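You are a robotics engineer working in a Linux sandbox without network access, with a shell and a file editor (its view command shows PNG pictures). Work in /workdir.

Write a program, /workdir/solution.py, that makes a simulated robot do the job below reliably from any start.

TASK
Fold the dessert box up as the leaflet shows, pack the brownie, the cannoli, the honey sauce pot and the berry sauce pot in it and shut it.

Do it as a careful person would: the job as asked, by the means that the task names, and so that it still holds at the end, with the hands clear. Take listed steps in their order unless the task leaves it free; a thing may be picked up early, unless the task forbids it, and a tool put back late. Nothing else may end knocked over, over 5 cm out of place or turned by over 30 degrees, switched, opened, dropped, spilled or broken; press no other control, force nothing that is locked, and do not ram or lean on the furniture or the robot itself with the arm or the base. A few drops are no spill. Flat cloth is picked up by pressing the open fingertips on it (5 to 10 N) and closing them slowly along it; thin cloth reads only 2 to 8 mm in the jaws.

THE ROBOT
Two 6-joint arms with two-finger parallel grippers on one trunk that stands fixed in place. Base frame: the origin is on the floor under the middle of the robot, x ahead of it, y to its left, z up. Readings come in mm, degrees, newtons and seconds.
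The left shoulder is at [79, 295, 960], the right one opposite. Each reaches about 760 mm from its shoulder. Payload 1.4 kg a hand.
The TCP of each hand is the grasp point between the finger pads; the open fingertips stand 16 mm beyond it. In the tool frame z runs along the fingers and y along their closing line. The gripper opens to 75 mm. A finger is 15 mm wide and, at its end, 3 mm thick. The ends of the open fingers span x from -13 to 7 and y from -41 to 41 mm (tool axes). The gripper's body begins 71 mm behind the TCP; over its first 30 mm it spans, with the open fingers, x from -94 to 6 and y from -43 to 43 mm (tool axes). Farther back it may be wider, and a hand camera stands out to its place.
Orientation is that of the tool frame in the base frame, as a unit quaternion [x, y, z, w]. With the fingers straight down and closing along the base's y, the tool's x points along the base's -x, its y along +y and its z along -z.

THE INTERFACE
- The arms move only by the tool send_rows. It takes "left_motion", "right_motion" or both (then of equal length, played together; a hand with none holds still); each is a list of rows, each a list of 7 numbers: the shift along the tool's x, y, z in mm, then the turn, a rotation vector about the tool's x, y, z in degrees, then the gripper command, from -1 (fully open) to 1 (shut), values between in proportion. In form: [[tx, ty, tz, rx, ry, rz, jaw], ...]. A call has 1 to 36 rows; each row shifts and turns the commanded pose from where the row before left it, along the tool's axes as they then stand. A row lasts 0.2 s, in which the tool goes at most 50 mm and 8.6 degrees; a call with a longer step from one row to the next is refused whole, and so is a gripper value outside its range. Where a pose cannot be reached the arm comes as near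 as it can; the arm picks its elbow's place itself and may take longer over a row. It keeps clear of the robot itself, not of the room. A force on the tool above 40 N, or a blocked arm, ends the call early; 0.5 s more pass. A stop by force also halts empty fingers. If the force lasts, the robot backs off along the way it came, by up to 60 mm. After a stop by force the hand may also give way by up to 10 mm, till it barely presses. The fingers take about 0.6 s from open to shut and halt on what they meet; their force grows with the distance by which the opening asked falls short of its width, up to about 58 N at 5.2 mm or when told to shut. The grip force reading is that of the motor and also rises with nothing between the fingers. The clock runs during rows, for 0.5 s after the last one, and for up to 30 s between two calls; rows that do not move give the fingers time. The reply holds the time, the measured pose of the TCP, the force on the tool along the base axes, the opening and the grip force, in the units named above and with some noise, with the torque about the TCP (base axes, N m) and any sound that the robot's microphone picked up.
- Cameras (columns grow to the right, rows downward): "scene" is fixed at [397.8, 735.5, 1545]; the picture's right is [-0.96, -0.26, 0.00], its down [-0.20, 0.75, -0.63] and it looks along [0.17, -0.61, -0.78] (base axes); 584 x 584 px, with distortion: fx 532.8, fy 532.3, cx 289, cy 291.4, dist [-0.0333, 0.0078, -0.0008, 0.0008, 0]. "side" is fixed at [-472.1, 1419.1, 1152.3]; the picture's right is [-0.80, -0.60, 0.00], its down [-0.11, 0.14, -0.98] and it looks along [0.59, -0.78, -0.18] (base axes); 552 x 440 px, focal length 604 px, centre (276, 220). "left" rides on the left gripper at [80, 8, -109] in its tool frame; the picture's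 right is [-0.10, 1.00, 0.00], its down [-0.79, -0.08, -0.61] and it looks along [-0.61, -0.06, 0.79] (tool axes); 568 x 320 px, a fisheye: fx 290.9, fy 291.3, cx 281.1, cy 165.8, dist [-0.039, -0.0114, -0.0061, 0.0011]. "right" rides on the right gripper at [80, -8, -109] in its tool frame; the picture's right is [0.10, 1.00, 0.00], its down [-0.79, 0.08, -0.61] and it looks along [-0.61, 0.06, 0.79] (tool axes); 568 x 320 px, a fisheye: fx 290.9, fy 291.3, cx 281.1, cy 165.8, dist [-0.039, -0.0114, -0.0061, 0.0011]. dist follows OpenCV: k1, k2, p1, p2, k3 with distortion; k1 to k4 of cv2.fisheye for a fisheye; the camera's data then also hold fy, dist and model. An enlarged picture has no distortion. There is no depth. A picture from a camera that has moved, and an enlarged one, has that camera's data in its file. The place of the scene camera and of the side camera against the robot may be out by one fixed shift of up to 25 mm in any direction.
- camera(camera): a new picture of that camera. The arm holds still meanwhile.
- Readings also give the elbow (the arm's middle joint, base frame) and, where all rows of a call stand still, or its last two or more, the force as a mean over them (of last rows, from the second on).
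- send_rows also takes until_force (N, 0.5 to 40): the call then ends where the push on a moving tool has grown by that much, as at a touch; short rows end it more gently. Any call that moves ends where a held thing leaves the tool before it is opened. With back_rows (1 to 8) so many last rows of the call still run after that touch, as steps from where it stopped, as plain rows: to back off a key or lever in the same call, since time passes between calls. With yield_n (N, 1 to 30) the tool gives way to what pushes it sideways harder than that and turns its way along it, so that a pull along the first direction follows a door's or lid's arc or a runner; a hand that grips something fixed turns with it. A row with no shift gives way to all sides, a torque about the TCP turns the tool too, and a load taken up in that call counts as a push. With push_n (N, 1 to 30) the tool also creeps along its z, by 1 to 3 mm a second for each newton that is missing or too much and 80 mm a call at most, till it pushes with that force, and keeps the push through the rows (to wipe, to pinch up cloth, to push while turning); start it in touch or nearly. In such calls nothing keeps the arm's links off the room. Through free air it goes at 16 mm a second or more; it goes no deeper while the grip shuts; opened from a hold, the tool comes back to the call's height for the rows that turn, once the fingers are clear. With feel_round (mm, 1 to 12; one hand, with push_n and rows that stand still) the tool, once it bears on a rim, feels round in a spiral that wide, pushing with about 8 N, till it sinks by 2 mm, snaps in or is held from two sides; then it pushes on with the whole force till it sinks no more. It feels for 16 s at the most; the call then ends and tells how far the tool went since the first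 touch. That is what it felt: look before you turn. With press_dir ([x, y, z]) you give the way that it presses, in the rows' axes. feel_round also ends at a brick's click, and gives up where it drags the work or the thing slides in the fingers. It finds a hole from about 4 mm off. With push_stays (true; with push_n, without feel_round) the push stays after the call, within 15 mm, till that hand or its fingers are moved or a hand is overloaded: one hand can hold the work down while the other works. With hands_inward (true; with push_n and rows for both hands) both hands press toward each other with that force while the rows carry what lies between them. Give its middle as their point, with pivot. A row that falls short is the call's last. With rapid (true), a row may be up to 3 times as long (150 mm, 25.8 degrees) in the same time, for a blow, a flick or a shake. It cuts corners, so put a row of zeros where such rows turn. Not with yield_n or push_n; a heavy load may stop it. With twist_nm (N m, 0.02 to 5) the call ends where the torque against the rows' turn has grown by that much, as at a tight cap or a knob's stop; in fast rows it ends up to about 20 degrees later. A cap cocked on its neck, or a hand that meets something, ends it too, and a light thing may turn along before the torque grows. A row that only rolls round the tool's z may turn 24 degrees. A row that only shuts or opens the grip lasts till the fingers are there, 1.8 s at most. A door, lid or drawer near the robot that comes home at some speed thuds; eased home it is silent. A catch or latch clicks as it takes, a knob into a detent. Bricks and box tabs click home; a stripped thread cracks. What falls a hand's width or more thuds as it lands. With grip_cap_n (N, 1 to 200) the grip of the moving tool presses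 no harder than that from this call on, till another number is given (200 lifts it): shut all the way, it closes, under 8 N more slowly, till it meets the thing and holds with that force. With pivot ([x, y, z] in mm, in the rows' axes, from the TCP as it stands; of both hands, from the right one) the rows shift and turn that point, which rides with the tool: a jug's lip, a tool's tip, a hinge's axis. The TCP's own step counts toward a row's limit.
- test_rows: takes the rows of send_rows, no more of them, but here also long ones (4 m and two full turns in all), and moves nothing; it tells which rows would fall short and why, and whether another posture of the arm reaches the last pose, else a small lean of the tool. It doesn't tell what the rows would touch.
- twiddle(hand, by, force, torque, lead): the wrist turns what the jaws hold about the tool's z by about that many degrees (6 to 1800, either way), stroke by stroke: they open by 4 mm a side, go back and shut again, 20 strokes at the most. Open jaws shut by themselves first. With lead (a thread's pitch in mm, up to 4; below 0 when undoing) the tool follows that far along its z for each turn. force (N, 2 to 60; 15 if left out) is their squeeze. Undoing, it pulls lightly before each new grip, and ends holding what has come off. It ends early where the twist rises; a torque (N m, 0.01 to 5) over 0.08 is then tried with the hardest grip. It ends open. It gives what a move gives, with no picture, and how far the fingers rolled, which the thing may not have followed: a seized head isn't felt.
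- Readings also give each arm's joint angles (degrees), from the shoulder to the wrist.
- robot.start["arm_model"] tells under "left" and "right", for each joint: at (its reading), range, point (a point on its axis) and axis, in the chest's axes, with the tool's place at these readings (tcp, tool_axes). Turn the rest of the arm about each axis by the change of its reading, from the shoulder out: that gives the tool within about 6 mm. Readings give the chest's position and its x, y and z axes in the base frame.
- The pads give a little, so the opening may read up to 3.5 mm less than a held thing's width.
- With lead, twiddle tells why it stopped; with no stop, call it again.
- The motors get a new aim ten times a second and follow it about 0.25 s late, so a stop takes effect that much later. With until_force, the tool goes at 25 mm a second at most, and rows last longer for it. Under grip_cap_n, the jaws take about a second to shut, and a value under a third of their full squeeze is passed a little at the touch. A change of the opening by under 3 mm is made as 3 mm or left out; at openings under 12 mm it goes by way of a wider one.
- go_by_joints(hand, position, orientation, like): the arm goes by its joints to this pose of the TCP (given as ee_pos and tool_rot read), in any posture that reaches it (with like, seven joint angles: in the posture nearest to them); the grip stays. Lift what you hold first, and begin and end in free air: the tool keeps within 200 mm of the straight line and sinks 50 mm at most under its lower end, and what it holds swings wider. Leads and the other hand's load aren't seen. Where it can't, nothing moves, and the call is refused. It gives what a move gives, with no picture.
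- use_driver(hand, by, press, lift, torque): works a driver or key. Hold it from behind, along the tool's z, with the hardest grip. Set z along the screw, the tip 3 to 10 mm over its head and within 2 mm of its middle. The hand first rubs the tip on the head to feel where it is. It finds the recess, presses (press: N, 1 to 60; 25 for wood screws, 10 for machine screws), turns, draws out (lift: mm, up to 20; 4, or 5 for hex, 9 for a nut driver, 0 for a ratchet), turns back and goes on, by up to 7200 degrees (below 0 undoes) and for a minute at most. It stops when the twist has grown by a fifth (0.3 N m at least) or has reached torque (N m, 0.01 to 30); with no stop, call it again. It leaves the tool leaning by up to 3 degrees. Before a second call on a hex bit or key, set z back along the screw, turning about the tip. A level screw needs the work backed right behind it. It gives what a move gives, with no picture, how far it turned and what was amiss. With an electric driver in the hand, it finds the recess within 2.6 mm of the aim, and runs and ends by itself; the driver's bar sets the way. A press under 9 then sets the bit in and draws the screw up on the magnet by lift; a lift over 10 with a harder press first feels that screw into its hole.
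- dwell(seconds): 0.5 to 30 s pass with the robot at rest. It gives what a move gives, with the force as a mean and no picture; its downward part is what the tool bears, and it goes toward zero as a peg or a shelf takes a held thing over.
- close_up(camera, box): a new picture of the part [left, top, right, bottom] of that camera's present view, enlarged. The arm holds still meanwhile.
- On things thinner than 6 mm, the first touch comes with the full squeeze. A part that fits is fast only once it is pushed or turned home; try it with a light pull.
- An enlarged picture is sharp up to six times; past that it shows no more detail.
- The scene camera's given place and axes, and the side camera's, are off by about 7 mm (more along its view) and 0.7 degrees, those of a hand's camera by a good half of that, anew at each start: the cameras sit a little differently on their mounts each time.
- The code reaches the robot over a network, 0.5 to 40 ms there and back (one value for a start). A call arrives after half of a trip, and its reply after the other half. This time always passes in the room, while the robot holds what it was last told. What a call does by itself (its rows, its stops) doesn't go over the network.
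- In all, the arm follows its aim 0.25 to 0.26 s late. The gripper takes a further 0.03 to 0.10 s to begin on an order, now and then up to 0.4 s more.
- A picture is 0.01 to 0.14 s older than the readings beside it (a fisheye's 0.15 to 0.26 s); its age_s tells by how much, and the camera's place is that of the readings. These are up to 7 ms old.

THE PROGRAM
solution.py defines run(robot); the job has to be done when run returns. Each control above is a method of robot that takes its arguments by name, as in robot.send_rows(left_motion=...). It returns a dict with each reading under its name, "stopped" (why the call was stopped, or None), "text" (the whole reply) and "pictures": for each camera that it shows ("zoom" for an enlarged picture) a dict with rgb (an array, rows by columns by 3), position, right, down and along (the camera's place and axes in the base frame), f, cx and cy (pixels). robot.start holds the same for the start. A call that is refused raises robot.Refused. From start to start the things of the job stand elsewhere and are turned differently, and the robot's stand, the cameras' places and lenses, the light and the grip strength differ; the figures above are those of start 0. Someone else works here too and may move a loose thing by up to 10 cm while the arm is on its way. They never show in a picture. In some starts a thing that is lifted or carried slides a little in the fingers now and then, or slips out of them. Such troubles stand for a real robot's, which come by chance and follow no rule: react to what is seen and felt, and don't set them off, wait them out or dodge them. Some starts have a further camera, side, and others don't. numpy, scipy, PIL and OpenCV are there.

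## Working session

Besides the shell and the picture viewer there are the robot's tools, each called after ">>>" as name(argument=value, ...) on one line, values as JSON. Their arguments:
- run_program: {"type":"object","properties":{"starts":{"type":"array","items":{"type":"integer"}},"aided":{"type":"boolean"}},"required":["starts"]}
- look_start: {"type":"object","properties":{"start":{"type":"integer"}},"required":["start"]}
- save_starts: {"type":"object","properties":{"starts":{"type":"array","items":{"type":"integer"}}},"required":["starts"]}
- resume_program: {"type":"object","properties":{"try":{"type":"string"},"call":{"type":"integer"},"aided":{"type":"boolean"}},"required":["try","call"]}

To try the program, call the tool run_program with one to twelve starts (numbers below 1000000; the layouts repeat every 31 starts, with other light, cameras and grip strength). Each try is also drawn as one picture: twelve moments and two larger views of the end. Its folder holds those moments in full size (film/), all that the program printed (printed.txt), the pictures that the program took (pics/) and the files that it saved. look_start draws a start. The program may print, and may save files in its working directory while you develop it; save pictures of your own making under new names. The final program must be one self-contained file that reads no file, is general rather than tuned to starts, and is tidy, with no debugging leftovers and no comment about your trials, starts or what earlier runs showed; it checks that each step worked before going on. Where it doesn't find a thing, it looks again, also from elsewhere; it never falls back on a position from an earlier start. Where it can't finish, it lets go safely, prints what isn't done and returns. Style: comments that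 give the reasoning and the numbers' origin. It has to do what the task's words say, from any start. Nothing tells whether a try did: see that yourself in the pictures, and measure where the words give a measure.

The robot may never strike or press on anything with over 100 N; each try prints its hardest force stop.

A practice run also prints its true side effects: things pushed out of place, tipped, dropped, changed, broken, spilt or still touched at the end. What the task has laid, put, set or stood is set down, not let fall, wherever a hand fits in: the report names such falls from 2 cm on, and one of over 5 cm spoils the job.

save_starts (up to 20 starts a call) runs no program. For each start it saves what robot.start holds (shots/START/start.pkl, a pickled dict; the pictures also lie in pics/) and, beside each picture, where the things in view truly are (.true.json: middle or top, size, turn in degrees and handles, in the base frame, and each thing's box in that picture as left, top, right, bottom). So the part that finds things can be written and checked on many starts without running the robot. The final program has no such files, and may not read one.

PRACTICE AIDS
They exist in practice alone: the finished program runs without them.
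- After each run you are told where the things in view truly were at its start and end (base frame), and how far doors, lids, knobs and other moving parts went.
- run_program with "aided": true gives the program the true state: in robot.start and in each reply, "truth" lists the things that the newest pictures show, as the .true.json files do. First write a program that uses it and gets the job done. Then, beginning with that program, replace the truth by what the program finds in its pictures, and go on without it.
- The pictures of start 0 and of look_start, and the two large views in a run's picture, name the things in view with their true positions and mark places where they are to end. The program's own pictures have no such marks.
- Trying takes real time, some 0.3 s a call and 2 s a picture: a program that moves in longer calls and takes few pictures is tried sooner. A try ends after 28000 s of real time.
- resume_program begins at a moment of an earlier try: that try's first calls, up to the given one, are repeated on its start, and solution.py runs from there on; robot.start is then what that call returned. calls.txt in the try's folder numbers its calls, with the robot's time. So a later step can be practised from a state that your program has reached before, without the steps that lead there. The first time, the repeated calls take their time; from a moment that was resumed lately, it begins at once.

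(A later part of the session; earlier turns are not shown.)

```bash
cd /workdir && cat dev/my.sh; echo; for s in 62 63 85; do echo "=== $s"; cat runs/073_start$s/my.txt | cut -c1-190 | tail -n 60 | grep -v "spot"; done
```

```text
#!/bin/bash
# my.sh run start [from-heading]
f=/workdir/runs/$(printf %03d $1)_start$2/my.txt; echo "== $2"
sed -n "/^# ${3:-the}/,\$p" $f | sed 's/the commanded pose is now the.*//; s/(the readings are.*//; s/\[ */[/g; s/  */ /g; s/\. / /g; s/\.\]/]/g; s/off \[-\?[01] -\?[01] -\?[01]\] //; s/ until box//; s/stopped in row/row/' | grep -v '^trying again: row' | cut -c1-${W:-130} | uniq

=== 62
# finding the blank
found [484.5 252.7   8.8] T [ 1.  -1.  -0.2] edge 340.0 ['scene', 'side'] cpu 4
  3 attempt (484,253,8) off(0,1,0)     call 36 t65
# the front wall
  [raise_front -9]
trying again: the front wall has not come up
  5 attempt (503,243,7) off(19,-10,-2)  F=8    call 51 t91
  [raise_front -inf]
trying again: no posture keeps clear
  6 attempt (502,243,7) off(0,0,0)  F=9    call 55 t94
  [raise_front -inf]
trying again: no posture keeps clear
  7 attempt (502,243,7) off(0,0,0)  F=8    call 59 t98
  [raise_front -inf]
trying again: no posture keeps clear
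  8 attempt (502,243,7) off(0,0,0)  F=8    call 63 t102
  [raise_front -inf]
trying again: no posture keeps clear
drawing back: the left hand cannot draw back
  9 attempt (502,243,7) off(0,0,0)  F=8    call 66 t104
  [raise_front -inf]
trying again: no posture keeps clear
drawing back: the left hand cannot draw back
  10 attempt (502,243,7) off(0,0,0)  F=8    call 69 t106
STOPPED it did not take in 6 tries
drawing back: the left hand cannot draw back
=== 63
  26 attempt (435,116,12) off(-1,-1,1)  lbe=97    call 254 t497
  27 attempt (435,116,13) off(0,1,0)  lfe=104 h1   call 271 t527
  28 attempt (442,114,13) off(2,-2,0)  lO=47 lI=53    call 286 t552
  !! 291 roll_side stopped in row 15 (left hand): the held thing left the tool; the commanded pose is now the measured one
  !! 294 roll_side heard: click, click
  29 attempt (454,103,9) off(12,-11,-3)  lO=90 lI=180    call 298 t574
# leaning the lid back
  30 attempt (454,103,9) off(0,0,0)  lid=-15    call 309 t592
# packing the brownie
  31 release (461,95,7) off(8,-8,-2)    
  site (385,110,15) 16/29 n3
  35 release (385,108,15) off(0,-2,1)  rw=3   
  38 attempt (385,108,15) off(0,0,0)     call 361 t668
# packing the cannoli
  41 attempt (384,109,15) off(0,2,0)     call 386 t702
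# packing the honey sauce pot
  44 attempt (385,108,15) off(0,-1,0)     call 415 t738
# packing the berry sauce pot
  47 attempt (384,109,15) off(-1,1,0)     call 438 t770
# the left wing
  49 arrange (382,109,15) off(-1,0,1)    
  50 attempt (385,103,15) off(2,-6,0)  lw=100    call 461 t804
# the right wing
  51 release (386,103,16) off(1,0,1)    
  53 arrange (389,101,16) off(4,-2,1)    
  54 attempt (390,100,16) off(1,0,0)  rw=17    call 493 t852
  55 attempt (390,101,16) off(0,0,0)  rw=16    call 508 t877
  site (435,110,-20) 20/35 n1
  56 arrange (429,107,-19) off(-5,-3,1)    
  !! 521 fold_wing the left forearm leant on something, up to 14 N
  !! 522 fold_wing the left forearm leant on something, up to 4 N
  57 attempt (432,109,-19) off(3,2,-1)  rw=13 h1   call 531 t917
  site (435,150,-20) 17/75 n2
  58 arrange (429,142,-21) off(-5,-8,-2)  tuck=42   
  59 attempt (431,146,-20) off(1,4,1)  rw=13 h1   call 554 t955
  site (465,110,-20) 14/35 n2
  60 arrange (458,112,-19) off(-7,2,1)    
  !! 569 fold_wing the left forearm leant on something, up to 4 N
  61 attempt (459,112,-19) off(1,1,0)  rw=13 h1   call 579 t995
  site (405,110,-26) 13/28 n2
  62 arrange (409,106,-25) off(4,-4,1)    
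  63 attempt (409,107,-25) off(0,1,0)  rw=13 h1   call 602 t1035
STOPPED it did not take in 6 tries
  64 release (410,106,-24) off(1,-1,1)    
=== 85
  !! 293 roll_side stopped in row 6 (left hand): the held thing left the tool; the commanded pose is now the measured one
  !! 296 roll_side heard: click, click
  27 attempt (422,79,3) off(10,-7,-3)  lO=90 lI=180    call 300 t560
# leaning the lid back
  28 attempt (422,80,3) off(0,1,0)  lid=-16    call 311 t578
# packing the brownie
  29 release (426,82,2) off(3,2,0)    
  35 attempt (425,82,2) off(0,0,0)     call 346 t629
# packing the cannoli
  38 attempt (426,81,2) off(1,-1,0)     call 371 t664
# packing the honey sauce pot
  41 attempt (425,81,3) off(-1,0,0)     call 398 t701
# packing the berry sauce pot
  44 attempt (425,81,3) off(0,0,0)     call 427 t740
# the left wing
  46 arrange (424,84,3) off(-1,3,0)    
  47 attempt (424,80,4) off(-1,-3,1)  lw=101 h1   call 454 t779
# the right wing
  48 release (424,81,4) off(1,1,0)    
  50 arrange (424,81,4) off(1,1,1)    
  !! 477 fold_wing the left forearm leant on something, up to 5 N
  !! 478 fold_wing the left forearm leant on something, up to 9 N
  !! 479 fold_wing the left forearm leant on something, up to 10 N
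  !! 480 fold_wing the left forearm leant on something, up to 9 N
  !! 481 fold_wing the left forearm leant on something, up to 9 N
  51 attempt (428,84,5) off(4,3,0)  rw=19    call 484 t825
  !! 493 fold_wing the left forearm leant on something, up to 10 N
  !! 494 fold_wing the left forearm leant on something, up to 9 N
  !! 495 fold_wing the left forearm leant on something, up to 9 N
  52 attempt (432,87,5) off(4,3,1)  rw=20    call 498 t849
  site (435,110,-20) 20/95 n1
  53 arrange (426,110,-20) off(-8,0,0)    
  !! 511 fold_wing the left forearm leant on something, up to 9 N
  !! 512 fold_wing the left forearm leant on something, up to 5 N
  54 attempt (432,111,-18) off(6,2,2)  tuck=47 rw=16 h2   call 525 t894
  site (450,90,-26) 18/72 n1
  55 arrange (445,100,-24) off(-5,11,1)    
  56 attempt (449,101,-23) off(4,1,1)  rw=7 h2   call 552 t940
  site (405,90,-20) 15/75 n1
  57 arrange (408,93,-20) off(3,3,0)    
  58 attempt (412,95,-17) off(4,2,3)  rw=15 h1   call 575 t979
  site (420,150,-20) 13/120 n2
  59 arrange (415,142,-22) off(-5,-8,-2)    
  60 attempt (419,146,-20) off(4,4,2)  rw=17 h1   call 599 t1020
STOPPED it did not take in 6 tries
  61 release (419,146,-20) off(0,0,0)    
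```

```bash
cd /workdir && cat dev/c4_paths.py
```

```text
# ---------------------------------------------------------------- the paths of the fingers

# A crease yields from about 14 degrees on, at 0.1 (ears) to 0.3 N m (walls, lid). Held for 5 s or
# more, it springs back to about 0.55 of the angle, so a right angle takes bending to 160.
# Most paths come in parts, between which the readings are looked at. Points and forces are in
# the box frame; an option is a choice of posture that does not change what the card feels.

class Grip:
    """A pinch on the front wall, or on the finished right wall, by which the box is held and slid."""

    def __init__(self, arm, wall, side, along, at, height=30):
        self.arm, self.wall, self.side, self.along, self.at, self.height = arm, wall, side, along, at, height

    def __repr__(self):
        return str((self.arm.name, self.wall, self.side, self.along, self.at))

    def pose(self, box, angle=90, press=0, lift=0):
        """With the front wall at `angle`; `lift` raises this wall, tipping the box on its far edge."""
        force = -press * Z
        if self.wall == 'front':
            W = rot(Y, angle - 90)
            R = W @ rot(X, self.along) @ astride(-X, 0, self.side)
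            p = np.array([-64, self.at, CARD / 2]) + W @ (self.height * Z)
            return box.pose(p + [128 - np.sqrt(128 ** 2 - lift ** 2), 0, lift], R, 0, None, force)
        # The moment moves the centre of pressure 60 mm in, or the left side would stand free.
        W, foot = rot(X, lift / 8), np.array([0, -104, 0])
        p = foot + W @ (np.array([self.at, -100, self.height]) - foot)
        R = W @ rot(Y, -self.along) @ astride(-Y, 0, -1)
        return box(p), box.R @ R, 0, np.r_[box.R @ force, box.R @ (-60 * press * X)]

    def approach(self, box):
        """Above the wall, astride it, and shut. A wall that leans out is taken more upright than it
        stands, so that the lower finger scoops it up."""
        angle = box.angles['front'] if self.wall == 'front' else 90
        shut = self.pose(box, min(90, angle + 24))
        p = self.pose(box, min(90, angle + 8))[0] if angle < 70 else self.pose(box, min(90, angle))[0]
        around = p, shut[1], 50 if angle < 70 else 38, NO_FORCE
        return [drawn_back(around, 65), around, shut]

    def locate(self, box):
        """The box where the hand says that it is."""
        p, R = self.arm.pose()
        normal = box.R[:, 0 if self.wall == 'front' else 1]
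        felt = R[:, 1] * np.sign(R[:, 1] @ normal)
        yaw = box.place[2] + (azimuth(felt) - azimuth(normal) + 180) % 360 - 180
        if self.wall == 'front':
            box = box.folded({'front': 90 - np.degrees(np.arcsin(felt[2]))})
        shift = p - self.pose(box.at((0, 0, yaw)), box.angles['front'])[0]
        return box.at((*shift[:2], yaw))


def grips(arm, wall):
    """Pinches that lean the hand away from the other one; the front wall's middle has a notch."""
    if wall == 'right':
        return [(abs(a - 35) / 10 + abs(x + 20) / 20, Grip(arm, wall, -1, a, x, 33))
                for a in (25, 35, 45) for x in (-15, -25, -35)]
    return [(abs(a - 25) / 10 + abs(y - 35) / 10, Grip(arm, wall, k, -arm.side * a, arm.side * y, 33))
            for k in (1, -1) for a in (0, 15, 25, 35, -15) for y in (35, 50, 65)]


DIP = -4.5      # a stroke begins at this angle, which presses the outer finger on the table


def stroke(box, out, option, thumb, angle, gap, press=0, jaw=None):
    """One finger, the thumb, stands by a crease, and the other beyond the flat panel's edge. As the
    hand rolls about the thumb by `angle`, that finger takes the edge up with it. The hand also pulls
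    a little inwards, which keeps the thumb from creeping onto the panel."""
    return box.pose(thumb, astride(out, -angle, *option), gap, -out, -press * (Z + 0.18 * out), jaw)


def stroke_path(box, out, thumb, top, option):
    at = partial(stroke, box, out, option)
    return [at(thumb + 45 * Z, DIP, 75), at(thumb, DIP, 75, 20), at(thumb, top, 60, 20)]


def swing_parts(box, option):
    """Pinch the raised tuck flap and swing it up and over: lid and back wall follow as one plate."""
    def at(plate, flap, force=0, gap=0, shift=0):
        p = np.array([64 + shift, 40, CARD / 2]) + rot(-Y, plate) @ (189.5 * X) + rot(-Y, flap) @ (22 * X)
        return box.pose(p, astride(X, 90 - flap, *option), gap, None, rot(-Y, plate) @ (force * Z))
    now = box.angles['back']
    around = at(now, np.interp(now, [0, 20, 95], [90, 100, 148]), gap=66, shift=8)
    up = [at(a, np.interp(a, [0, 20, 95], [90, 100, 148]), 1.6) for a in (10, 20, 35, 50, 65, 80, 95) if a > now]
    return [[drawn_back(around, 60)], [around], [at(now, np.interp(now, [0, 20, 95], [90, 100, 148]))], up,
            [at(80, 140, 1), at(65, 128), at(52, 116)]]


def over_parts(box, option):
    """The leading finger of the open hand pushes that plate upright by its top, then slides down to
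    the back wall and bends it over. It comes down late, as a low push would turn the blank about
    the holding finger; but before the ears meet the table, or the lid would bend instead."""
    side, along, tilt = option
    R, hinge, now = rot(X, along) @ astride(X, tilt, side), np.array([64, 40, CARD / 2]), box.angles['back']

    def at(angle, radius, force=0, out=0, up=0, inward=0):
        W = rot(-Y, angle)
        return box.pose(hinge + W @ [radius, 0, -4 - out] + up * Z, R, 75, -X, W @ [-inward, 0, force])

    def top(angle, force=0, out=0, up=-34):
        return box.pose(hinge + rot(-Y, angle) @ (190 * X) + [9 + out, 0, up], R, 75, -X, -force * X)
    start = min(now, 88)
    return [[top(start, 0, 27, 70)], [top(start, 0, 27), top(start, 1)],
            [top(a, 1.5) for a in (60, 75, 90) if a > start] + [at(100, 145, 1.5), at(108, 120, 1.7)],
            [at(120, 100, 2, inward=0.7)], [at(129, 72, 3.5, inward=1.5)], [at(135, 55, 5.5, inward=1.5)],
            [at(143, 54, 8, inward=1)], [at(157, 54, 10)], [at(157, 54, 10)],
            [at(135, 54, 4), at(110, 54, 1), at(95, 54, 0, 15), at(90, 60, 0, 35, 70)]]


def hold_path(box, option):
    """Press the card on the table with the shut fingers; partly along them, as the wrist is weak across them."""
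    point, towards, tilt, roll = option
    point, R = np.array([*point, CARD]), leaning(towards, tilt, roll)
    return [box.pose(point + 45 * Z, R, 0), box.pose(point, R, 0, None, 18 * unit(0.4 * R[:, 2] - 0.6 * Z))]


def ear_parts(box, arm, wall, option):
    """The shut fingers push an ear in, to 160 degrees: it comes to rest at 95 and creeps on to 82."""
    side, end, ear = arm.side, 1 if wall == 'back' else -1, '%s %s ear' % (arm.name, wall)
    first, last, tilt, roll, last_roll = option

    def at(angle, force, out=0, y=141):
        bent, t = box.folded({ear: angle, wall: min(box.angles[wall], 90)} if angle > 0 else {ear: angle}), np.clip(angle / 150, 0, 1)
        p = box.local(bent.on(ear, [end * (88 if wall == 'front' else 85), side * (134 if angle > 30 else y), -5 - out]))
        R = leaning(side * (first + t * (last - first)), tilt, side * (roll + t * (last_roll - roll)))
        return box.pose(p, R, 0, None, box.R.T @ bent.frame(ear)[0] @ (force * Z))
    # A back ear has been bent backwards, so the fingers begin beyond its whole length and well
    # within its end. They push low, or its wall would lean in and wedge it on the side flap.
    if wall == 'back':
        (behind, *near), most = (at(0, 0, 66, 121), at(0, 0, 38, 121), at(0, 0, 15, 131)), 160
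    else:
        (behind, *near), most = (at(0, 0, 20), at(0, 0, 15, 134)), 152
    return [[drawn_back(behind, 55)], [behind], [*near, at(0, 0.5), at(25, 1)], [at(50, 1.2), at(75, 1.2)],
            [at(95, 1.2), at(115, 1.2)], [at(135, 1.5), at(most, 1.8)], [at(most, 1.8)],
            [at(130, 1), at(100, 0), at(75, 0), at(65, 0, 25)]]


def sweep_parts(box, arm, option):
    """The shut fingers go under the side flap, lift it by its end and bend it over the ears. They
    follow the curve that the three creases take by themselves, or the flap would slide off them."""
    out, side = arm.side * Y, arm.side

    def at(z, y):
        return box.pose([-15, side * y, z], astride(out, 50, *option), 0)

    def on(outer, inner, tilt, radius=57, force=2.0):
        """On the inner wall; both angles are from the table."""
        W, V = rot(cross(out, Z), outer), rot(cross(out, Z), inner)
        p = np.array([-15, side * 103, CARD / 2]) + W @ (65 * out) + V @ (radius * out - 4 * Z)
        return box.pose(p, astride(out, tilt, *option), 0, None, V @ (force * Z))
    return [[at(30, 275)], [at(13, 262), at(11, 226)], [on(12, 17, 50, force=1)], [on(30, 36, 50, force=1.3)],
            [on(52, 58, 50, force=1), on(72, 83, 50, force=1.5)], [on(90, 112, 50), on(90, 135, 48, 54)],
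            [on(90, 165, 42, 52, 2.5)], [on(90, 197, 36, 50, 3)],
            [on(88, 160, 42, 52, 1), on(70, 125, 46, 54, 0), at(125, 160), at(150, 200)]]


def roll_parts(box, arm, option):
    """The leading finger of the open hand rolls the inner wall over the ears and down, while the
    trailing one keeps the outer wall upright; then the jaws shut on the double wall."""
    out, side, (along, first_along, x) = arm.side * Y, arm.side, option

    def on(outer, inner, tilt, gap=75, force=0.0, off=0, up=0):
        W, V = rot(cross(out, Z), outer), rot(cross(out, Z), inner)
        p = np.array([x, side * 103, CARD / 2 + up]) + W @ (65 * out) + V @ (52 * out - (6 + off) * Z)
        R = rot(Y, -np.interp(tilt, [0, 40], [along, first_along])) @ astride(out, tilt, side)
        return box.pose(p, R, gap, -out, V @ (force * Z))

    def at(z, tilt, gap, inward, down, t=1.0, jaw=None):
        """By the trailing finger. The hand lies flatter as it sinks, to bring its palm over the fold."""
        R = rot(Y, -np.interp(tilt, [3, 40], [along + t * (42 - along), first_along])) @ astride(out, tilt, side)
        return box.pose([x + t * (36 - x), side * 105, z], R, gap, out, [0, -side * inward, -down], jaw)
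    if box.angles[arm.name + ' inner'] < 30:
        upright = [[on(68, 125, 40, force=1.5), on(86, 160, 38, force=2)], [on(90, 184, 24, 70, 2.5)]]
    else:       # once rolled, the inner wall no longer brings the outer one up: it would jam on the ears
        upright = [[on(68, 125, 40), at(44, 40, 66, 7, 0, 0)], [at(48, 22, 64, 7, 0, 0)]]
    return [[on(45, 95, 40, off=20, up=30)], [on(45, 95, 40, off=10)], *upright,
            [at(55, 3, 58, 6, 2, 0), at(48, 0, 56, 6, 5, 0.2), at(42, -2, 52, 6, 6, 0.4), at(33, -3, 46, 6, 5, 0.7),
             at(22, -4, 38, 5, 3), at(16, -4, 32, 4, 1)],
            [at(15, -4, 20, 2, -1), at(15, -1, 9, 1, -3, jaw=0)]]


def palm(box, arm, y, force, tilt, gap, up=0):
    """With the fingers astride the double wall at y, the edge of the hand's body presses on its top."""
    R = rot(Y, -48) @ astride(arm.side * Y, tilt, arm.side)
    edge, force = R @ [6, 0, -87], force * unit(0.45 * R[:, 2] - 0.55 * Z)
    tips = np.array([40, arm.side * y - 0.5 * edge[1], 69 + up - edge[2]])
    return box(tips), box.R @ R, gap, np.r_[box.R @ force, box.R @ cross(edge, force)]


def lean_parts(box, arm, loose, option):
    """The shut fingers push the lid back to 32 degrees; it rests at about 15. A back wall that is
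    still loose gives instead, and then rests some 6 degrees farther back."""
    def at(angle, force=0.0, off=0):
        bent = box.folded({'lid': 0, 'back': 90 + 0.75 * angle} if loose else {'lid': angle, 'back': 90})
        p = box.local(bent.on('lid', [128 + 70, arm.side * 66, CARD + 3 + off]))
        return box.pose(p, leaning(*option), 0, None, rot(-Y, angle) @ ((0.6 if loose else 1) * force * X))
    now = max(box.angles['lid'] + box.angles['back'] - 90, 0)
    clear = drawn_back(at(now, 0, 25), 50)
    return [[clear], [at(now, 0, 15)], [at(0), at(-16, 3.5)], [at(-30, 4)], [at(-32, 4)], [at(-18, 1), at(-8, 0, 15), clear]]


def wing_parts(box, arm, option):
    """The far finger brings a wing round to the front, and the jaws pinch it flat on the lid: it
    comes to rest at about 102. The lid gives forward by 12 degrees on the way, and is held
    forward in the pinch, which takes out its backward lean."""
    side, name, (tilt, aside) = arm.side, arm.name + ' wing', option

    def at(wing, lid, gap, force=0.0, off=0, depth=42, height=58, turned=0.0, back=91, jaw=None):
        bent = box.folded({name: wing, 'lid': lid, 'back': back})
        p = box.local(bent.on(name, [128 + height, side * (92 + depth), -off]))
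        R = rot(Z, -side * turned * aside) @ rot(X, -side * tilt) @ astride(-X, 0, -side)
        return box.pose(p, R, gap, -X, force * (box.R.T @ bent.frame(name)[0] @ Z), jaw)
    now, lid = min(box.angles[name], 0), box.angles['lid']
    rest, held = 0.75 * lid, np.clip(-lid, 0, 12)
    behind = at(now, lid, 50, off=32, turned=1, back=box.angles['back'] - 3)
    return [[drawn_back(behind, 60)], [behind], [at(now, lid, 50, 1, 8, turned=1), at(20, rest + 11, 50, 2.2, 6, turned=1)],
            [at(45, rest + 13, 50, 3.5, 4, turned=1)], [at(70, rest + 8, 54, 4.5, 3, turned=0.5), at(95, rest, 54, 5, 2)],
            [at(115, rest - 2, 44, 5, 1, 38, 55), at(135, rest - 2, 32, 3, 0, 33, 52)],
            [at(155, rest, 20, 1, 0, 27, 48), at(178, rest, 6, 0, 0, 24, 46, jaw=0)],
            [at(178, held, 6, -0.4 * held, 0, 24, 46, jaw=0)],
            [at(150, 0, 45, 0, 0, 27, 46), at(120, 0, 65, 0, 0, 30, 46), at(100, 0, 70, 0, 8, 34, 46),
             at(95, 0, 70, 0, 55, 34, 46)]]


def on_flap(box, lid, flap, depth, off):
    """A point before the tuck flap's outer face, `depth` from its crease, in the box frame."""
    return box.local(box.folded({'lid': lid, 'flap': flap, 'back': 90}).on('flap', [254 + depth, 0, -off]))


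def lower_parts(box, towards):
    """A fingertip at the root of the tuck flap brings the lid down to 68 degrees; it rests at 38.
    It pushes mostly towards the lid's hinge, which keeps it from sliding and the box in place."""
    def at(lid, flap, off=0, inward=0.0, onward=0.0):
        return box.pose(on_flap(box, lid, flap, 15, 4 + off), leaning(towards, 40), 0, None,
                        rot(-Y, lid + 8) @ [-onward, 0, -inward])
    lid, flap = box.angles['lid'], box.angles['flap']
    way = [(14, 74, 0, 4, 1.5), (26, 74, 0, 4, 2), (38, 74, 0, 4, 2), (50, 72, 0, 3.5, 2), (60, 72, 0, 3, 2), (68, 72, 0, 3, 2)]
    return [[at(lid, flap, 40)], [at(lid, flap, 14)],
            [at(lid, flap), at(lid + 3, 70, 0, 3, 0.5)] + [at(*v) for v in way if v[0] > lid + 3],
            [at(60, 68, 0, 2, 1), at(48, 68, 0, 1, 0.5), at(42, 68, 8), at(35, 68, 30)]]


def back_stop(box, option, off=0, force=0.0, up=0):
    """The shut fingers stand behind the back wall, touching it at its middle."""
    R, balls = leaning(*option), hand_balls(0, -1)
    centres = np.array([65.4, 0, 42]) + balls[:, :3] @ R.T
    behind_wall = (centres[:, 2] - balls[:, 3] / 2 < 66) & (centres[:, 1] > -104)
    depth = np.where(behind_wall, 65.4 + balls[:, 3] - centres[:, 0], -99)
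    first = depth.argmax()
    return box.pose([65.4 + depth[first] + off, -centres[first, 1] - 5, 42 + up], R, 0, None, -force * X)


def shut_parts(box, option):
    """The near pad folds the tuck flap under to 115 degrees, leads it in behind the front wall,
    and the far fingertip presses the lid home."""
    def hand(tilt):
        return rot(-Y, tilt) @ rot(X, option[1]) @ astride(-X, 0, option[0])

    def at(lid, flap, inward=0.0, onward=0.0, off=0, tilt=30):
        return box.pose(on_flap(box, lid, flap, 40, off), hand(tilt), 55, -X, rot(-Y, lid + 17) @ [-onward, 0, -inward])

    def top(lid, force, up=0, tilt=12):
        return box.pose(np.array([64, 0, 65.4 + up]) + rot(-Y, lid) @ [3, 0, 75], hand(tilt), 75, X, -force * Z)
    lid, flap = min(box.angles['lid'], 57), box.angles['flap']
    return [[at(lid, flap, off=55)], [at(lid, flap, off=16)], [at(lid, flap), at(lid, 80, 2.5)], [at(lid + 2, 98, 5)],
            [at(lid + 4, 115, 8)], [at(lid + 6, 115, 8, 0.5)], [at(max(lid + 6, 56), 115, 8, 1)], [at(63, 115, 8, 1.5)],
            [at(69, 112, 7.5, 2, tilt=27)], [top(70, 3, tilt=17), top(72, 3)], [top(82, 6), top(90, 14)],
            [top(90, 0), top(90, 0, 60)]]
```

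```bash
cd /workdir && for s in 68 71 83; do W=150 dev/my.sh 73 $s "the back wall" | head -60; done
```

```text
== 68
# the back wall
 20 raise_back (353,189,51) off(-6,-3,2) B=42 tuck=64 
 21 attempt (350,188,52) off(-3,-1,1) B=99 lbe=-42 rbe=-49 call 179 t316
# the right wall
 site (465,275,-16) 9/78 n23
 23 release (462,271,-16) off(-2,-4,0) F=62 B=83 rbe=-38 rw=4 
 25 arrange (465,270,-15) off(1,-5,0) 
 26 attempt (465,270,-16) off(0,0,0) rbe=94 call 213 t393
 27 attempt (465,270,-16) off(0,0,0) lbe=-29[-40] rfe=86 h1 call 229 t424
 28 attempt (461,272,-15) off(0,1,0) rO=47 rI=60 call 244 t452
 site (410,130,5) 15/45 n2
 29 arrange (413,134,5) off(4,5,0) 
 30 attempt (415,134,5) off(2,0,0) rO=87 rI=122 h2 lead3 call 276 t528
 31 attempt (423,139,6) off(8,4,1) rO=85 rI=121[131] h2 lead2 call 303 t585
 site (395,130,-1) 7/73 n60
 32 arrange (401,129,-1) off(7,0,0) rO=71 
 [roll_side -1]
 33 attempt (398,127,-3) off(-3,-3,-2) rO=26 rI=99 h1 call 331 t644
 site (420,315,-4) 18/152 n32
 34 arrange (423,308,-5) off(3,-6,-2) rbe=76 
 35 attempt (413,305,-7) off(0,0,0) rO=24 rI=99 h1 call 355 t696
 36 fold_side (413,305,-7) off(0,0,0) rfe=90 rbe=77 rI=100[117] h1 lead4
 site (450,295,-16) 12/131 n12
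 37 arrange (445,297,-16) off(-4,2,0) 
 38 attempt (436,294,-17) off(0,-2,0) rO=24 rI=96 h1 call 387 t749
 39 fold_side (436,294,-17) off(0,0,0) rfe=89 rbe=77 rI=98[116] h1 lead2
 site (450,315,-4) 16/146 n22
 40 arrange (451,308,-5) off(2,-6,-1) 
 41 attempt (436,303,-7) off(-1,0,0) rO=26 rI=95 h1 call 419 t801
 42 fold_side (436,303,-7) off(0,0,0) rfe=91 rbe=79 rI=95[117] lead1
 site (420,315,8) 11/145 n16
 43 arrange (422,310,7) off(2,-4,-1) 
 44 attempt (408,306,6) off(-1,0,0) rO=17 rI=39[97] h1 call 449 t852
 45 fold_side (409,306,6) off(0,0,0) rfe=86 rbe=77 rO=3 rI=39[102] lead0
 site (390,335,2) 11/125 n30
 46 arrange (395,334,1) off(6,0,0) 
 47 attempt (387,333,0) off(-2,0,-1) rO=25 rI=67[97] h1 call 481 t905
 48 fold_side (387,333,0) off(0,0,0) rfe=88 rbe=75 rI=76[119] lead2
 site (435,335,2) 8/170 n60
 49 arrange (429,336,1) off(-5,2,0) rI=95 
 50 attempt (414,330,0) off(-1,-3,-1) rO=6 rI=34[97] lead2 call 511 t958
 51 fold_side (413,330,0) off(0,0,0) rfe=87 rbe=77 rI=35[97] lead0
 site (450,255,-28) 6/94 n52
 52 arrange (454,257,-27) off(4,3,0) rO=19 rI=45 
 53 attempt (444,256,-29) off(2,-1,0) lbe=-35 rO=17 rI=95 call 537 t1009
 54 fold_side (445,254,-28) off(1,-2,0) rfe=91 rbe=78 h2 lead4
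 site (495,295,-22) 11/92 n49
 55 arrange (495,293,-23) off(1,-2,-1) 
trying again: the left arm does not reach [475 374 829]
 56 attempt (495,293,-23) off(0,0,0) rO=18 rI=93 call 557 t1048
 57 fold_side (495,293,-23) off(0,0,0) rfe=88 rbe=78 lead-1
STOPPED the right wall has not locked
 58 release (493,292,-24) off(-2,0,-2) F=63 lbe=-21[-31] 
== 71
# the back wall
 11 raise_back (365,154,50) off(-4,0,1) B=41 tuck=63 
 12 attempt (363,153,50) off(-2,-1,1) B=99 lbe=-38 rbe=-42 h1 call 140 t268
# the right wall
 site (450,295,-16) 12/90 n16
 14 release (441,290,-16) off(-9,-5,-1) F=61 B=83 
 16 arrange (444,290,-16) off(-5,-4,0) 
 17 attempt (444,290,-16) off(0,0,0) rbe=91 call 175 t340
 18 attempt (444,289,-16) off(0,-1,0) rfe=90 h1 call 191 t370
 19 attempt (444,290,-15) off(-1,0,0) rfe=97[88] rO=19 rI=5 call 206 t399
 20 fold_side (444,290,-15) off(0,0,0) rfe=89 rbe=90 h1 
 21 attempt (435,286,-16) off(-1,-1,0) rfe=98[90] rO=46 rI=46 call 227 t435
 site (425,130,11) 8/21 n53
 22 arrange (426,137,11) off(1,7,1) rfe=87 
 [roll_side -3]
 23 attempt (427,138,11) off(2,1,0) rO=87 rI=123[132] h2 lead4 call 259 t507
 [roll_side -4]
 24 attempt (429,139,11) off(1,1,0) rbe=82[90?] rO=88 rI=126[134] h2 lead5 call 286 t550
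 site (410,170,17) 7/80 n60
 25 arrange (408,167,16) off(-1,-3,-1) rfe=64[90] rbe=92 rO=68 rI=135 
 !! 302 roll_side row 7 (right hand): the arm was blocked; 
 !! 304 roll_side row 3 (right hand): the arm was blocked; 
 !! 306 roll_side row 7 (right hand): the arm was blocked; 
 26 attempt (399,170,14) off(-9,3,-2) rfe=71[90] rbe=80[22?] rO=50[6?] rI=86[104?] h2 lead1 call 322 t622
 site (395,130,11) 10/24 n7
 27 arrange (386,140,10) off(-9,10,0) rfe=83[90] rO=30 
 [roll_side -11]
 28 attempt (389,147,10) off(3,8,0) rbe=90[48] rO=22[12] rI=75[101] call 347 t669
 site (420,295,8) 12/153 n47
 29 arrange (413,293,5) off(-7,-2,-2) rO=9 rI=104 
 30 attempt (398,295,2) off(-2,-1,-1) rO=24 rI=68[101?] h2 call 375 t724
 31 fold_side (397,294,2) off(0,0,0) rfe=96[89] rbe=99 rI=88 lead0
 site (435,275,8) 10/137 n35
 32 arrange (426,279,7) off(-8,5,-1) rO=9 rI=104 
 33 attempt (409,282,4) off(-2,0,-1) rO=25 rI=67[101?] h2 lead4 call 409 t782
 34 fold_side (409,282,4) off(0,0,0) rfe=89 rbe=87 rI=71[127] h1 lead-0
 site (465,295,-16) 13/95 n57
 35 arrange (465,300,-17) off(1,5,-1) rbe=74 rO=12 rI=100 
 36 attempt (450,299,-20) off(-1,0,-1) rbe=56 rO=80 rI=170[101] lead1 call 441 t840
 site (425,110,-1) 6/36 n60
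 37 arrange (423,115,-2) off(-1,5,-1) rbe=66 rI=186 
 [roll_side -8]
 38 attempt (425,112,-2) off(1,-3,0) rO=20 rI=98 call 465 t894
 site (450,295,-16) 12/108 n20
 39 arrange (450,293,-17) off(1,-1,-2) 
 40 attempt (438,315,-18) off(-12,22,-1) rbe=77[67] rI=109 lead2 call 486 t939
 site (435,315,8) 13/158 n59
 41 arrange (428,312,5) off(-6,-3,-3) 
 42 attempt (415,316,2) off(-1,0,0) rO=32 rI=105[111] h1 call 510 t992
STOPPED the right wall has not locked
 43 release (398,315,-1) off(-17,-1,-3) F=59 rO=20 
== 83
# the back wall
 12 raise_back (376,155,47) off(-3,-1,1) B=43 tuck=62 
 13 attempt (373,152,48) off(-3,-3,1) B=98 lbe=-42 rbe=-45 rw=-6 call 128 t238
# the right wall
 site (420,255,-10) 15/116 n14
 15 release (420,247,-9) off(0,-8,0) F=60 B=84 
 17 arrange (422,244,-12) off(3,-11,-2) 
 18 attempt (422,245,-12) off(0,2,0) rbe=93 h1 call 168 t319
 19 attempt (424,248,-11) off(2,2,1) rfe=85 h1 call 184 t347
 20 attempt (424,250,-12) off(-2,1,0) rfe=96[90] rO=45 rI=47 call 199 t378
 site (410,130,5) 13/87 n2
 21 arrange (411,134,5) off(2,4,0) 
 22 attempt (415,134,5) off(4,1,0) rO=88 rI=124 h2 lead2 call 231 t431
 !! 236 roll_side row 13 (right hand): the held thing left the tool; 
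 23 attempt (421,138,6) off(6,4,1) rbe=86 rO=88 rI=99[124] h2 lead3 call 260 t484
 site (380,110,-1) 7/105 n60
 24 arrange (385,109,-1) off(5,0,0) rO=69 rI=96[122] 
 25 attempt (385,104,-3) off(1,-5,-2) rfe=106[89] rO=83 rI=123 h1 call 289 t541
 site (395,150,-1) 6/136 n60
 26 arrange (396,143,-2) off(1,-7,-2) rfe=97[88] 
 27 attempt (396,141,-3) off(1,-1,-1) rO=30[21?] rI=102 h1 call 317 t599
 site (425,130,-7) 5/76 n60
 28 arrange (424,135,-7) off(-1,5,0) rO=12 
 [roll_side -5]
 29 attempt (427,131,-9) off(3,-3,-2) rO=34[22?] rI=102 h1 call 345 t659
 site (365,130,5) 9/76 n60
 30 arrange (369,130,4) off(5,1,0) lbe=-34 
 31 attempt (368,127,3) off(-1,-3,-2) rO=32[22?] rI=101 h1 call 373 t717
 site (440,90,-7) 7/42 n60
 32 arrange (438,89,-7) off(-1,0,-1) 
 [roll_side -0]
 33 attempt (440,84,-10) off(2,-5,-3) rO=30[22?] rI=103 h1 call 401 t775
 site (410,70,-7) 8/23 n60
 34 arrange (419,73,-7) off(9,4,0) 
 35 attempt (419,69,-8) off(0,-4,-2) rO=31[22?] rI=102 h1 call 429 t833
 site (455,110,-1) 8/60 n60
 36 arrange (454,102,-1) off(0,-7,-1) 
 37 attempt (454,101,-3) off(0,-1,-2) rO=29[22?] rI=100 h1 call 457 t890
 site (395,170,5) 8/111 n60
 38 arrange (398,168,3) off(3,-2,-1) 
 39 attempt (397,168,1) off(-1,0,-2) rO=29[20?] rI=101 h1 call 485 t949
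 site (425,190,5) 7/131 n60
 40 arrange (421,187,3) off(-3,-3,-2) 
 !! 502 roll_side row 3 (right hand): the arm was blocked; 
 41 attempt (423,189,3) off(1,3,0) rO=31[21?] rI=90[99] h1 call 515 t1012
STOPPED the right wall has not locked
 42 release (420,187,0) off(-2,-3,-3) F=60 
```

```bash
cd /workdir && sed -n 288,376p dev/c6_job.py
```

```text
        self.move({left: parts[1] + parts[2]}, 150)
        self.push(left, parts[3:9], 120, 19)
        self.dwell(6)       # sets it at about 88; beyond 90, its ears and the lid's wings get in the way
        self.move({left: parts[9]}, 150)
        self.let_go(right, 0, 60)
        self.expect({'back': 97, 'left back ear': -42, 'right back ear': -42})

    # ------------------------------------------------------------ the side walls

    def holder(self, arm):
        """The hand and the wall that hold the box while this arm works on its own side."""
        return self.other(arm), 'front' if arm is self.right else 'right'

    def plan_ear(self, arm, wall, box, beside):
        if wall == 'front':
            options = [(abs(roll) / 30 + abs(last + 80) / 10, (-65, last, tilt, roll, roll + more))
                       for roll in (0, 30, -30, 60) for more in (30, 0) for tilt in (25, 35) for last in (-80, -60)]
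        else:
            options = enumerate([(-80, -20, 50, 90, 90), (-80, -20, 58, 90, 60), (-80, -35, 58, 90, 90), (-80, -20, 50, 90, 60),
                                 (-80, 0, 50, 90, 30), (-65, -20, 50, 90, 60)])
        box = box.folded({'front': 85})
        return self.choose(arm, options, lambda o: ends(ear_parts(box, arm, wall, o))[:-2], beside, [box], UPPER + ['back'])

    def plan_sweep(self, arm, box, beside):
        options = [(abs(abs(a) - 10) / 10, (k, a)) for k in (1, -1) for a in (0, 10, -10, 20, -20, 30, -30)]

        def path(option):
            parts = sweep_parts(box, arm, option)
            return [parts[1][0]] + ends(parts)[:-1]
        return self.choose(arm, options, path, beside, [box.folded({'back': 88})], UPPER)

    def arrange_for_flap(self, arm, angle):
        def work(box, beside):
            plans = [self.plan_sweep(arm, box, beside)]
            for wall in ('back', 'front'):
                if plans[-1].score > -30 and box.angles['%s %s ear' % (arm.name, wall)] < 75:
                    plans.append(self.plan_ear(arm, wall, box, beside))
            return together(*plans)
        self.arrange(FOR_FLAP[arm.name], work, *self.holder(arm), angle)

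    def fold_ear(self, arm, wall):
        """A loose front wall is held at 85 meanwhile: upright, its ear would wedge on the side flap."""
        self.arrange_for_flap(arm, 90 if self.locked else 85)
        above, behind, *push, away = ear_parts(self.box, arm, wall, self.best(self.plan_ear(arm, wall, self.box, self.beside(arm))))
        self.travel(arm, above[0])
        self.move({arm: behind}, 150)
        self.settle(arm, 4)
        self.push(arm, push, 100, 5)
        self.dwell(9)
        self.move({arm: away}, 200)
        self.expect({'%s %s ear' % (arm.name, wall): 92})

    def lift_side(self, arm):
        """The holder tips the box, so that a fingertip gets under the side flap. A loose front wall
        leans out at first, which lifts its ear off the flap; then its edge stops the flap upright."""
        self.arrange_for_flap(arm, 91 if self.locked else 85)
        grip, box, leant = self.grip, self.box, 91 if self.locked else 80
        option, before = self.best(self.plan_sweep(arm, box, self.beside(arm))), grip.locate(box).place
        parts = sweep_parts(box, arm, option)
        self.travel(arm, parts[0][0])
        self.move({grip.arm: [grip.pose(box, 91, lift=lift) for lift in (0, 25, 55)]}, 80)
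        self.move({arm: parts[1]}, 100)
        self.move({grip.arm: [grip.pose(box, 91, lift=25), grip.pose(box, leant, 2), grip.pose(box, leant, 19)], arm: parts[2]}, 70, wait=1)
        self.box = box.at(box.place + grip.locate(box).place - before)
        parts = sweep_parts(self.box, arm, option)
        self.push(arm, parts[3:5], 120, 6)
        held_back = np.linalg.norm(arm.true(arm.goal)[0] - arm.pose()[0])
        self.move({grip.arm: [grip.pose(box, 91, 19)]}, 100)
        if held_back > 13 and self.snagged < 2:     # it is about 3 otherwise
            self.snagged += 1
            self.move({arm: [parts[3][0], parts[2][0], parts[0][0]]}, 150)
            self.expect({arm.name + ' outer': 25, 'front': 91})
            self.lean_lid(arm)
            raise Failed('the side flap has caught on the wing')
        self.push(arm, parts[5:8], 120, 10)
        self.dwell(3)
        self.move({arm: parts[8]}, 170)
        self.expect({'front': 90, arm.name + ' outer': 48, arm.name + ' top': 52, arm.name + ' inner': 6})

    def plan_roll(self, arm, box, beside):
        options = [(abs(a - 35) / 8 + abs(t - 30) / 10 + abs(x) / 10, (a, t, x)) for a in (35, 45) for t in (20, 30, 40) for x in (0, -10)]
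        return self.choose(arm, options, lambda o: ends(roll_parts(box, arm, o)) + [palm(box, arm, 95, 24, -6, 9)],
                           beside, [box.folded({'back': 90})], UPPER)

    def roll_side(self, arm):
        """Roll the inner wall down and press on the fold: its two tabs click home at about 25 N."""
        self.arrange(FOR_ROLL[arm.name], partial(self.plan_roll, arm), *self.holder(arm), 90 if self.locked else 94)
        box, name, self.clicks = self.box, arm.name, 0
        parts = roll_parts(box, arm, self.best(self.plan_roll(arm, box, self.beside(arm))))
```

```bash
cd /workdir && for s in 63 65 74 76 79 81 85 88; do W=130 dev/my.sh 73 $s "the back wall" | sed '/^# leaning/,$d' ; done
```

```text
== 63
# the back wall
 10 raise_back (383,193,51) off(-4,-1,1) B=43 tuck=61 
 11 attempt (379,190,52) off(-4,-3,1) B=98 lbe=-41 rbe=-41 call 123 t250
# the right wall
 site (510,275,-22) 6/21 n20
 13 release (500,275,-22) off(-10,0,0) F=64 B=82 
 15 arrange (503,274,-21) off(-7,-1,0) 
 16 attempt (503,274,-21) off(0,1,0) rbe=86 call 157 t326
 17 attempt (503,275,-21) off(0,0,0) rfe=94 lead0 call 173 t352
 18 attempt (497,274,-20) off(-1,-2,-1) rO=20 rI=4 call 188 t379
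 19 fold_side (497,275,-21) off(0,0,0) rfe=90 rbe=86 lead3
 20 attempt (485,271,-22) off(-2,-3,-1) rO=46 rI=49 call 209 t412
 site (425,110,11) -11/9 n60
 21 arrange (435,111,10) off(11,2,0) 
 [roll_side -12]
 !! 223 roll_side heard: click, click
 22 attempt (437,115,11) off(2,4,1) rO=90 rI=180 call 227 t455
# the left wall
 23 release (437,115,11) off(0,0,0) 
 25 arrange (436,117,11) off(-1,2,0) 
 26 attempt (435,116,12) off(-1,-1,1) lbe=97 call 254 t497
 27 attempt (435,116,13) off(0,1,0) lfe=104 h1 call 271 t527
 28 attempt (442,114,13) off(2,-2,0) lO=47 lI=53 call 286 t552
 !! 291 roll_side row 15 (left hand): the held thing left the tool; 
 !! 294 roll_side heard: click, click
 29 attempt (454,103,9) off(12,-11,-3) lO=90 lI=180 call 298 t574
== 65
# the back wall
 !! 98 raise_back left hand out of reach, approached as far as the arm can: row 16 (row 16: the arm would meet the other arm; sh
trying again: out of reach
 10 attempt (334,58,50) off(-54,-71,1) B=38[65?] lbe=-0 rbe=1 h1 WIDE lead0 call 109 t207
 site (385,146,50) 11/104 n2
 12 release (379,143,50) off(-6,-3,0) F=62 
 14 attempt (375,141,50) off(-3,-2,1) B=100 lbe=-42 rbe=-60[-42] h1 call 144 t269
# the right wall
 site (420,255,-4) 15/111 n11
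 15 approach (376,141,51) off(1,0,0) rbe=-40 
 16 release (417,253,-3) off(-2,-1,1) F=61 B=85 rbe=-40 
 18 arrange (418,246,-5) off(-2,-8,-1) lbe=-31[-42] 
 19 attempt (418,246,-5) off(0,0,-1) lbe=-30[-42] rbe=95 h1 call 183 t346
 20 attempt (421,250,-4) off(3,4,1) lbe=-30[-42] rfe=82 h1 call 200 t374
 21 attempt (415,251,-4) off(-1,1,-1) rfe=99[90] rO=46 rI=49 call 215 t404
 site (410,130,5) 13/79 n2
 22 arrange (410,132,5) off(0,2,0) rfe=86 
 23 attempt (413,132,5) off(3,1,1) rO=88 rI=126 h2 lead3 call 247 t456
 !! 252 roll_side row 11 (right hand): the held thing left the tool; 
 !! 253 roll_side row 8 (right hand): the held thing left the tool; 
 !! 258 roll_side heard: click, click
 24 attempt (420,137,6) off(8,5,1) rO=90 rI=180 call 262 t489
# the left wall
 25 release (420,136,7) off(0,-1,0) 
 27 arrange (418,137,8) off(-3,0,2) 
 28 attempt (417,137,8) off(-1,-1,0) lbe=99 h1 call 296 t542
 29 attempt (416,136,9) off(-1,0,0) lfe=87[93?] h1 call 314 t570
 30 attempt (422,136,9) off(2,-3,0) lO=50 lI=52 call 329 t595
 !! 336 roll_side heard: click, click row 5 (left hand): the force on the tool passed its limit at 40 N 
 31 attempt (430,131,7) off(8,-6,-2) lO=90 lI=180 call 340 t613
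== 74
# the back wall
 10 raise_back (379,174,49) off(-5,-1,1) B=43 tuck=64 
 11 attempt (376,172,50) off(-2,-2,1) B=100 lbe=-43 rbe=-48[-41] h1 call 118 t256
# the right wall
 site (420,215,-4) 15/100 n2
 13 release (423,220,-3) off(3,6,0) F=61 B=84 rw=4 
 15 arrange (427,214,-3) off(7,0,1) 
 16 attempt (427,214,-3) off(0,0,0) rbe=94 call 154 t325
 17 attempt (427,215,-3) off(0,1,0) rfe=89 call 167 t351
 !! 170 lift_side row 5 (right hand): the force on the tool passed its limit at 40 N 
 18 attempt (438,215,-2) off(11,0,0) F=85[70] B=70[88] rfe=80[90] rO=-2 rI=4 h2 WIDE lead5 call 183 t386
 19 fold_side (437,217,-2) off(-1,2,0) F=85[70] B=69[88] rfe=6[90] rbe=92 h2 WIDE lead2
 20 arrange (426,218,-3) off(-10,1,0) B=89 rfe=-9[90] 
 21 attempt (426,217,-3) off(-1,0,0) rfe=91 call 209 t436
 22 attempt (422,217,-3) off(-3,-2,0) rO=45 rI=47 call 224 t464
 !! 229 roll_side row 17 (right hand): the held thing left the tool; 
 !! 232 roll_side heard: click, click
 23 attempt (430,225,-2) off(9,8,1) rO=90 rI=180 call 236 t486
# the left wall
 site (410,90,4) 19/90 n5
 24 release (432,224,-1) off(1,0,0) 
 26 arrange (408,93,4) off(-1,4,1) 
 27 attempt (407,93,5) off(-1,0,1) lbe=98 call 266 t536
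 28 attempt (406,91,6) off(-1,-2,0) lfe=92[103] h1 call 283 t566
 29 attempt (413,94,6) off(3,-3,0) lO=47 lI=59 call 298 t592
 !! 305 roll_side heard: click, click
 30 attempt (422,87,3) off(9,-8,-2) lO=90 lI=180 call 309 t612
== 76
# the back wall
 20 raise_back (446,89,58) off(2,-1,1) B=42 tuck=65 
 21 attempt (443,85,59) off(-3,-4,1) B=98 lbe=-41 rbe=-34 h1 call 180 t337
# the right wall
 site (420,215,-4) 13/56 n2
 23 release (415,214,-4) off(-4,0,-1) F=63 B=85 
 25 arrange (421,206,-5) off(2,-9,-1) 
 26 attempt (421,206,-5) off(0,0,0) rbe=93 h1 call 219 t414
 27 attempt (424,209,-4) off(2,2,1) rfe=84 h1 call 236 t442
 28 attempt (421,211,-5) off(-2,-1,-1) rfe=77[90] rO=47 rI=53 h1 call 255 t479
 !! 260 roll_side row 16 (right hand): the held thing left the tool; 
 !! 263 roll_side heard: click, click
 29 attempt (427,216,-3) off(6,5,2) rO=90 rI=180 call 267 t503
# the left wall
 site (410,90,4) 19/46 n5
 30 release (430,217,-4) off(3,1,0) 
 32 arrange (411,97,4) off(2,7,1) ERR(1,-5,0) 
 33 attempt (408,97,6) off(-3,1,2) lbe=100 h1 call 300 t558
 34 attempt (412,84,5) off(3,-13,-1) lfe=100 h2 lead2 call 321 t589
 35 attempt (417,87,6) off(1,0,0) lO=52 lI=53[59] h2 call 344 t624
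 !! 351 roll_side heard: click, click
 36 attempt (428,80,3) off(10,-8,-3) lO=90 lI=180 call 355 t644
== 79
# the back wall
 14 raise_back (437,154,51) off(2,-1,2) B=42 tuck=62 
 15 attempt (431,147,53) off(-6,-8,2) B=97 lbe=-41 rbe=-44 call 141 t275
# the right wall
 site (405,215,-4) 17/33 n3
 17 release (403,214,-4) off(-2,-1,0) F=57 h1 
 18 approach (402,214,-4) off(-1,0,0) F=37[59] lw=-12[0] 
 19 arrange (412,208,-5) off(7,-7,-2) 
 20 attempt (412,210,-5) off(1,2,0) rbe=95 h1 call 186 t356
 21 attempt (415,212,-4) off(3,2,1) rfe=90 h1 call 203 t384
 !! 206 lift_side row 5 (right hand): the force on the tool passed its limit at 40 N 
 22 attempt (429,216,-6) off(14,4,-2) ERR(-1,0,-3) F=85[70] B=69[89] lbe=-22[-34] rO=89[0?] rI=153[0?] rw=-16[0?] h2 WIDE lead0 ca
 site (425,130,-1) 10/58 n58
 23 arrange (427,134,-1) off(2,5,-1) B=84 rO=101 rI=189 rw=-0 
 [roll_side -1]
 24 attempt (430,133,-2) off(3,-2,-1) rfe=79 rbe=84[76] rO=3 rI=-2 call 244 t475
 site (405,195,-4) 13/33 n2
 25 arrange (406,195,-3) off(1,1,0) 
 26 attempt (403,194,-4) off(0,-2,-2) rfe=95 rbe=94 rO=52 rI=58 call 264 t513
 site (410,110,-1) 11/43 n9
 27 arrange (415,112,-1) off(6,2,0) 
 !! 274 roll_side row 14 (right hand): the held thing left the tool; 
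 !! 275 roll_side row 6 (right hand): the held thing left the tool; 
 !! 280 roll_side heard: click, click
 28 attempt (420,115,0) off(5,3,1) rO=90 rI=180 call 284 t554
# the left wall
 29 release (421,114,0) off(1,-1,0) 
 31 arrange (421,119,0) off(0,5,0) 
 32 attempt (421,119,0) off(0,0,1) lbe=92 call 314 t599
 33 attempt (420,119,1) off(-1,0,0) lfe=83 h1 call 331 t628
 34 attempt (427,122,1) off(2,0,0) lfe=74 lO=50 lI=58 call 346 t652
 !! 351 roll_side row 15 (left hand): the held thing left the tool; 
 !! 354 roll_side heard: click, click
 35 attempt (434,114,-2) off(7,-9,-4) lO=90 lI=180 call 358 t674
== 81
# the back wall
 12 raise_back (386,155,47) off(-5,-1,2) B=42 tuck=63 
 13 attempt (383,152,49) off(-4,-3,2) B=99 lbe=-42 rbe=-42 h1 call 132 t245
# the right wall
 site (420,215,-4) 16/152 n2
 15 release (426,213,-3) off(7,-2,0) F=60 B=86 
 17 arrange (430,204,-6) off(11,-11,-2) 
 18 attempt (430,204,-6) off(0,0,0) rbe=90 h1 call 172 t321
 19 attempt (432,207,-5) off(2,3,1) rfe=84 h1 call 189 t348
 20 attempt (432,211,-5) off(-1,2,-1) rfe=98[90] rO=43 rI=56[49] h1 call 208 t385
 !! 213 roll_side row 16 (right hand): the held thing left the tool; 
 !! 216 roll_side heard: click, click
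 21 attempt (437,216,-4) off(5,5,2) rO=90 rI=180 call 220 t409
# the left wall
 site (410,90,4) 19/142 n5
 22 release (438,216,-3) off(1,0,0) 
 24 arrange (405,92,5) off(-5,3,1) 
 25 attempt (403,89,5) off(-2,-3,1) lbe=96 h1 call 253 t464
 26 attempt (402,87,5) off(0,-2,0) lfe=95[103] h2 lead3 call 274 t495
 27 attempt (410,84,6) off(2,-2,0) lO=48 lI=59 h1 call 293 t526
 !! 298 roll_side row 14 (left hand): the held thing left the tool; 
 !! 299 roll_side row 6 (left hand): the held thing left the tool; 
 !! 302 roll_side heard: click, click
 28 attempt (418,77,3) off(9,-7,-3) lO=90 lI=180 call 306 t551
== 85
# the back wall
 11 raise_back (379,146,48) off(-3,0,1) B=42 tuck=65 
 12 attempt (377,145,49) off(-2,-2,1) B=101 lbe=-44 rbe=-50[-42] h1 call 138 t271
# the right wall
 site (420,215,-4) 14/76 n2
 13 approach (377,145,49) off(0,0,0) rbe=-51[-42] 
 14 release (434,217,-4) off(14,2,0) F=53 B=87 
 16 arrange (430,211,-4) off(11,-3,0) 
 17 attempt (430,211,-4) off(0,0,0) rbe=95 h1 call 177 t347
 18 attempt (431,212,-4) off(1,1,0) rfe=86 h1 call 194 t375
 19 attempt (429,213,-4) off(0,0,0) B=91 rfe=100[90] rO=46 rI=49 call 209 t405
 !! 214 roll_side row 16 (right hand): the held thing left the tool; 
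 !! 217 roll_side heard: click, click
 20 attempt (435,218,-3) off(6,5,2) rO=90 rI=180 call 221 t428
# the left wall
 site (410,90,4) 19/91 n5
 21 release (437,218,-2) off(2,0,0) 
 23 arrange (409,94,5) off(-1,5,1) ERR(0,-5,0) 
 24 attempt (404,96,6) off(-4,2,1) lbe=96[103?] h1 call 254 t482
 25 attempt (408,85,5) off(4,-11,-1) lfe=94 h1 call 272 t511
 26 attempt (412,86,6) off(1,-1,0) lO=46 lI=57 call 287 t537
 !! 292 roll_side row 14 (left hand): the held thing left the tool; 
 !! 293 roll_side row 6 (left hand): the held thing left the tool; 
 !! 296 roll_side heard: click, click
 27 attempt (422,79,3) off(10,-7,-3) lO=90 lI=180 call 300 t560
== 88
# the back wall
 [raise_back -0]
 12 raise_back (383,204,57) off(-2,-3,2) B=43 tuck=66 
 13 attempt (379,196,59) off(-4,-8,2) B=98 lbe=-43 rbe=-44 call 134 t294
# the right wall
 site (360,275,-4) 4/22 n19
 15 release (364,275,-4) off(4,0,0) F=63 B=82 
 16 approach (364,274,-4) off(0,0,0) F=43[62] 
 17 arrange (366,271,-3) off(7,-4,0) 
 18 attempt (366,271,-3) off(0,0,0) rbe=92 call 170 t367
 19 attempt (366,271,-3) off(0,0,0) rfe=88 h1 call 186 t396
 20 attempt (367,270,-2) off(0,1,0) rfe=103 rO=45 rI=55 call 201 t426
 site (410,170,5) 12/22 n2
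 21 arrange (409,171,5) off(0,2,0) rfe=86 
 !! 211 roll_side row 16 (right hand): the held thing left the tool; 
 !! 223 roll_side heard: click, click
 22 attempt (418,174,5) off(9,3,1) rO=90 rI=180 call 226 t474
# the left wall
 23 release (418,173,5) off(0,0,0) 
 25 arrange (417,175,6) off(-1,2,1) 
 26 attempt (417,175,7) off(0,-1,1) lbe=98 call 254 t516
 27 attempt (416,175,7) off(-1,0,0) lfe=101 h1 call 271 t546
 28 attempt (422,175,7) off(2,-2,0) lO=50 lI=52 call 286 t571
 !! 291 roll_side row 14 (left hand): the held thing left the tool; 
 !! 292 roll_side row 6 (left hand): the held thing left the tool; 
 !! 295 roll_side heard: click, click row 7 (left hand): the force on the tool passed its limit at 45 N 
 29 attempt (427,169,5) off(5,-6,-2) lO=90 lI=180 lead4 call 299 t594
```

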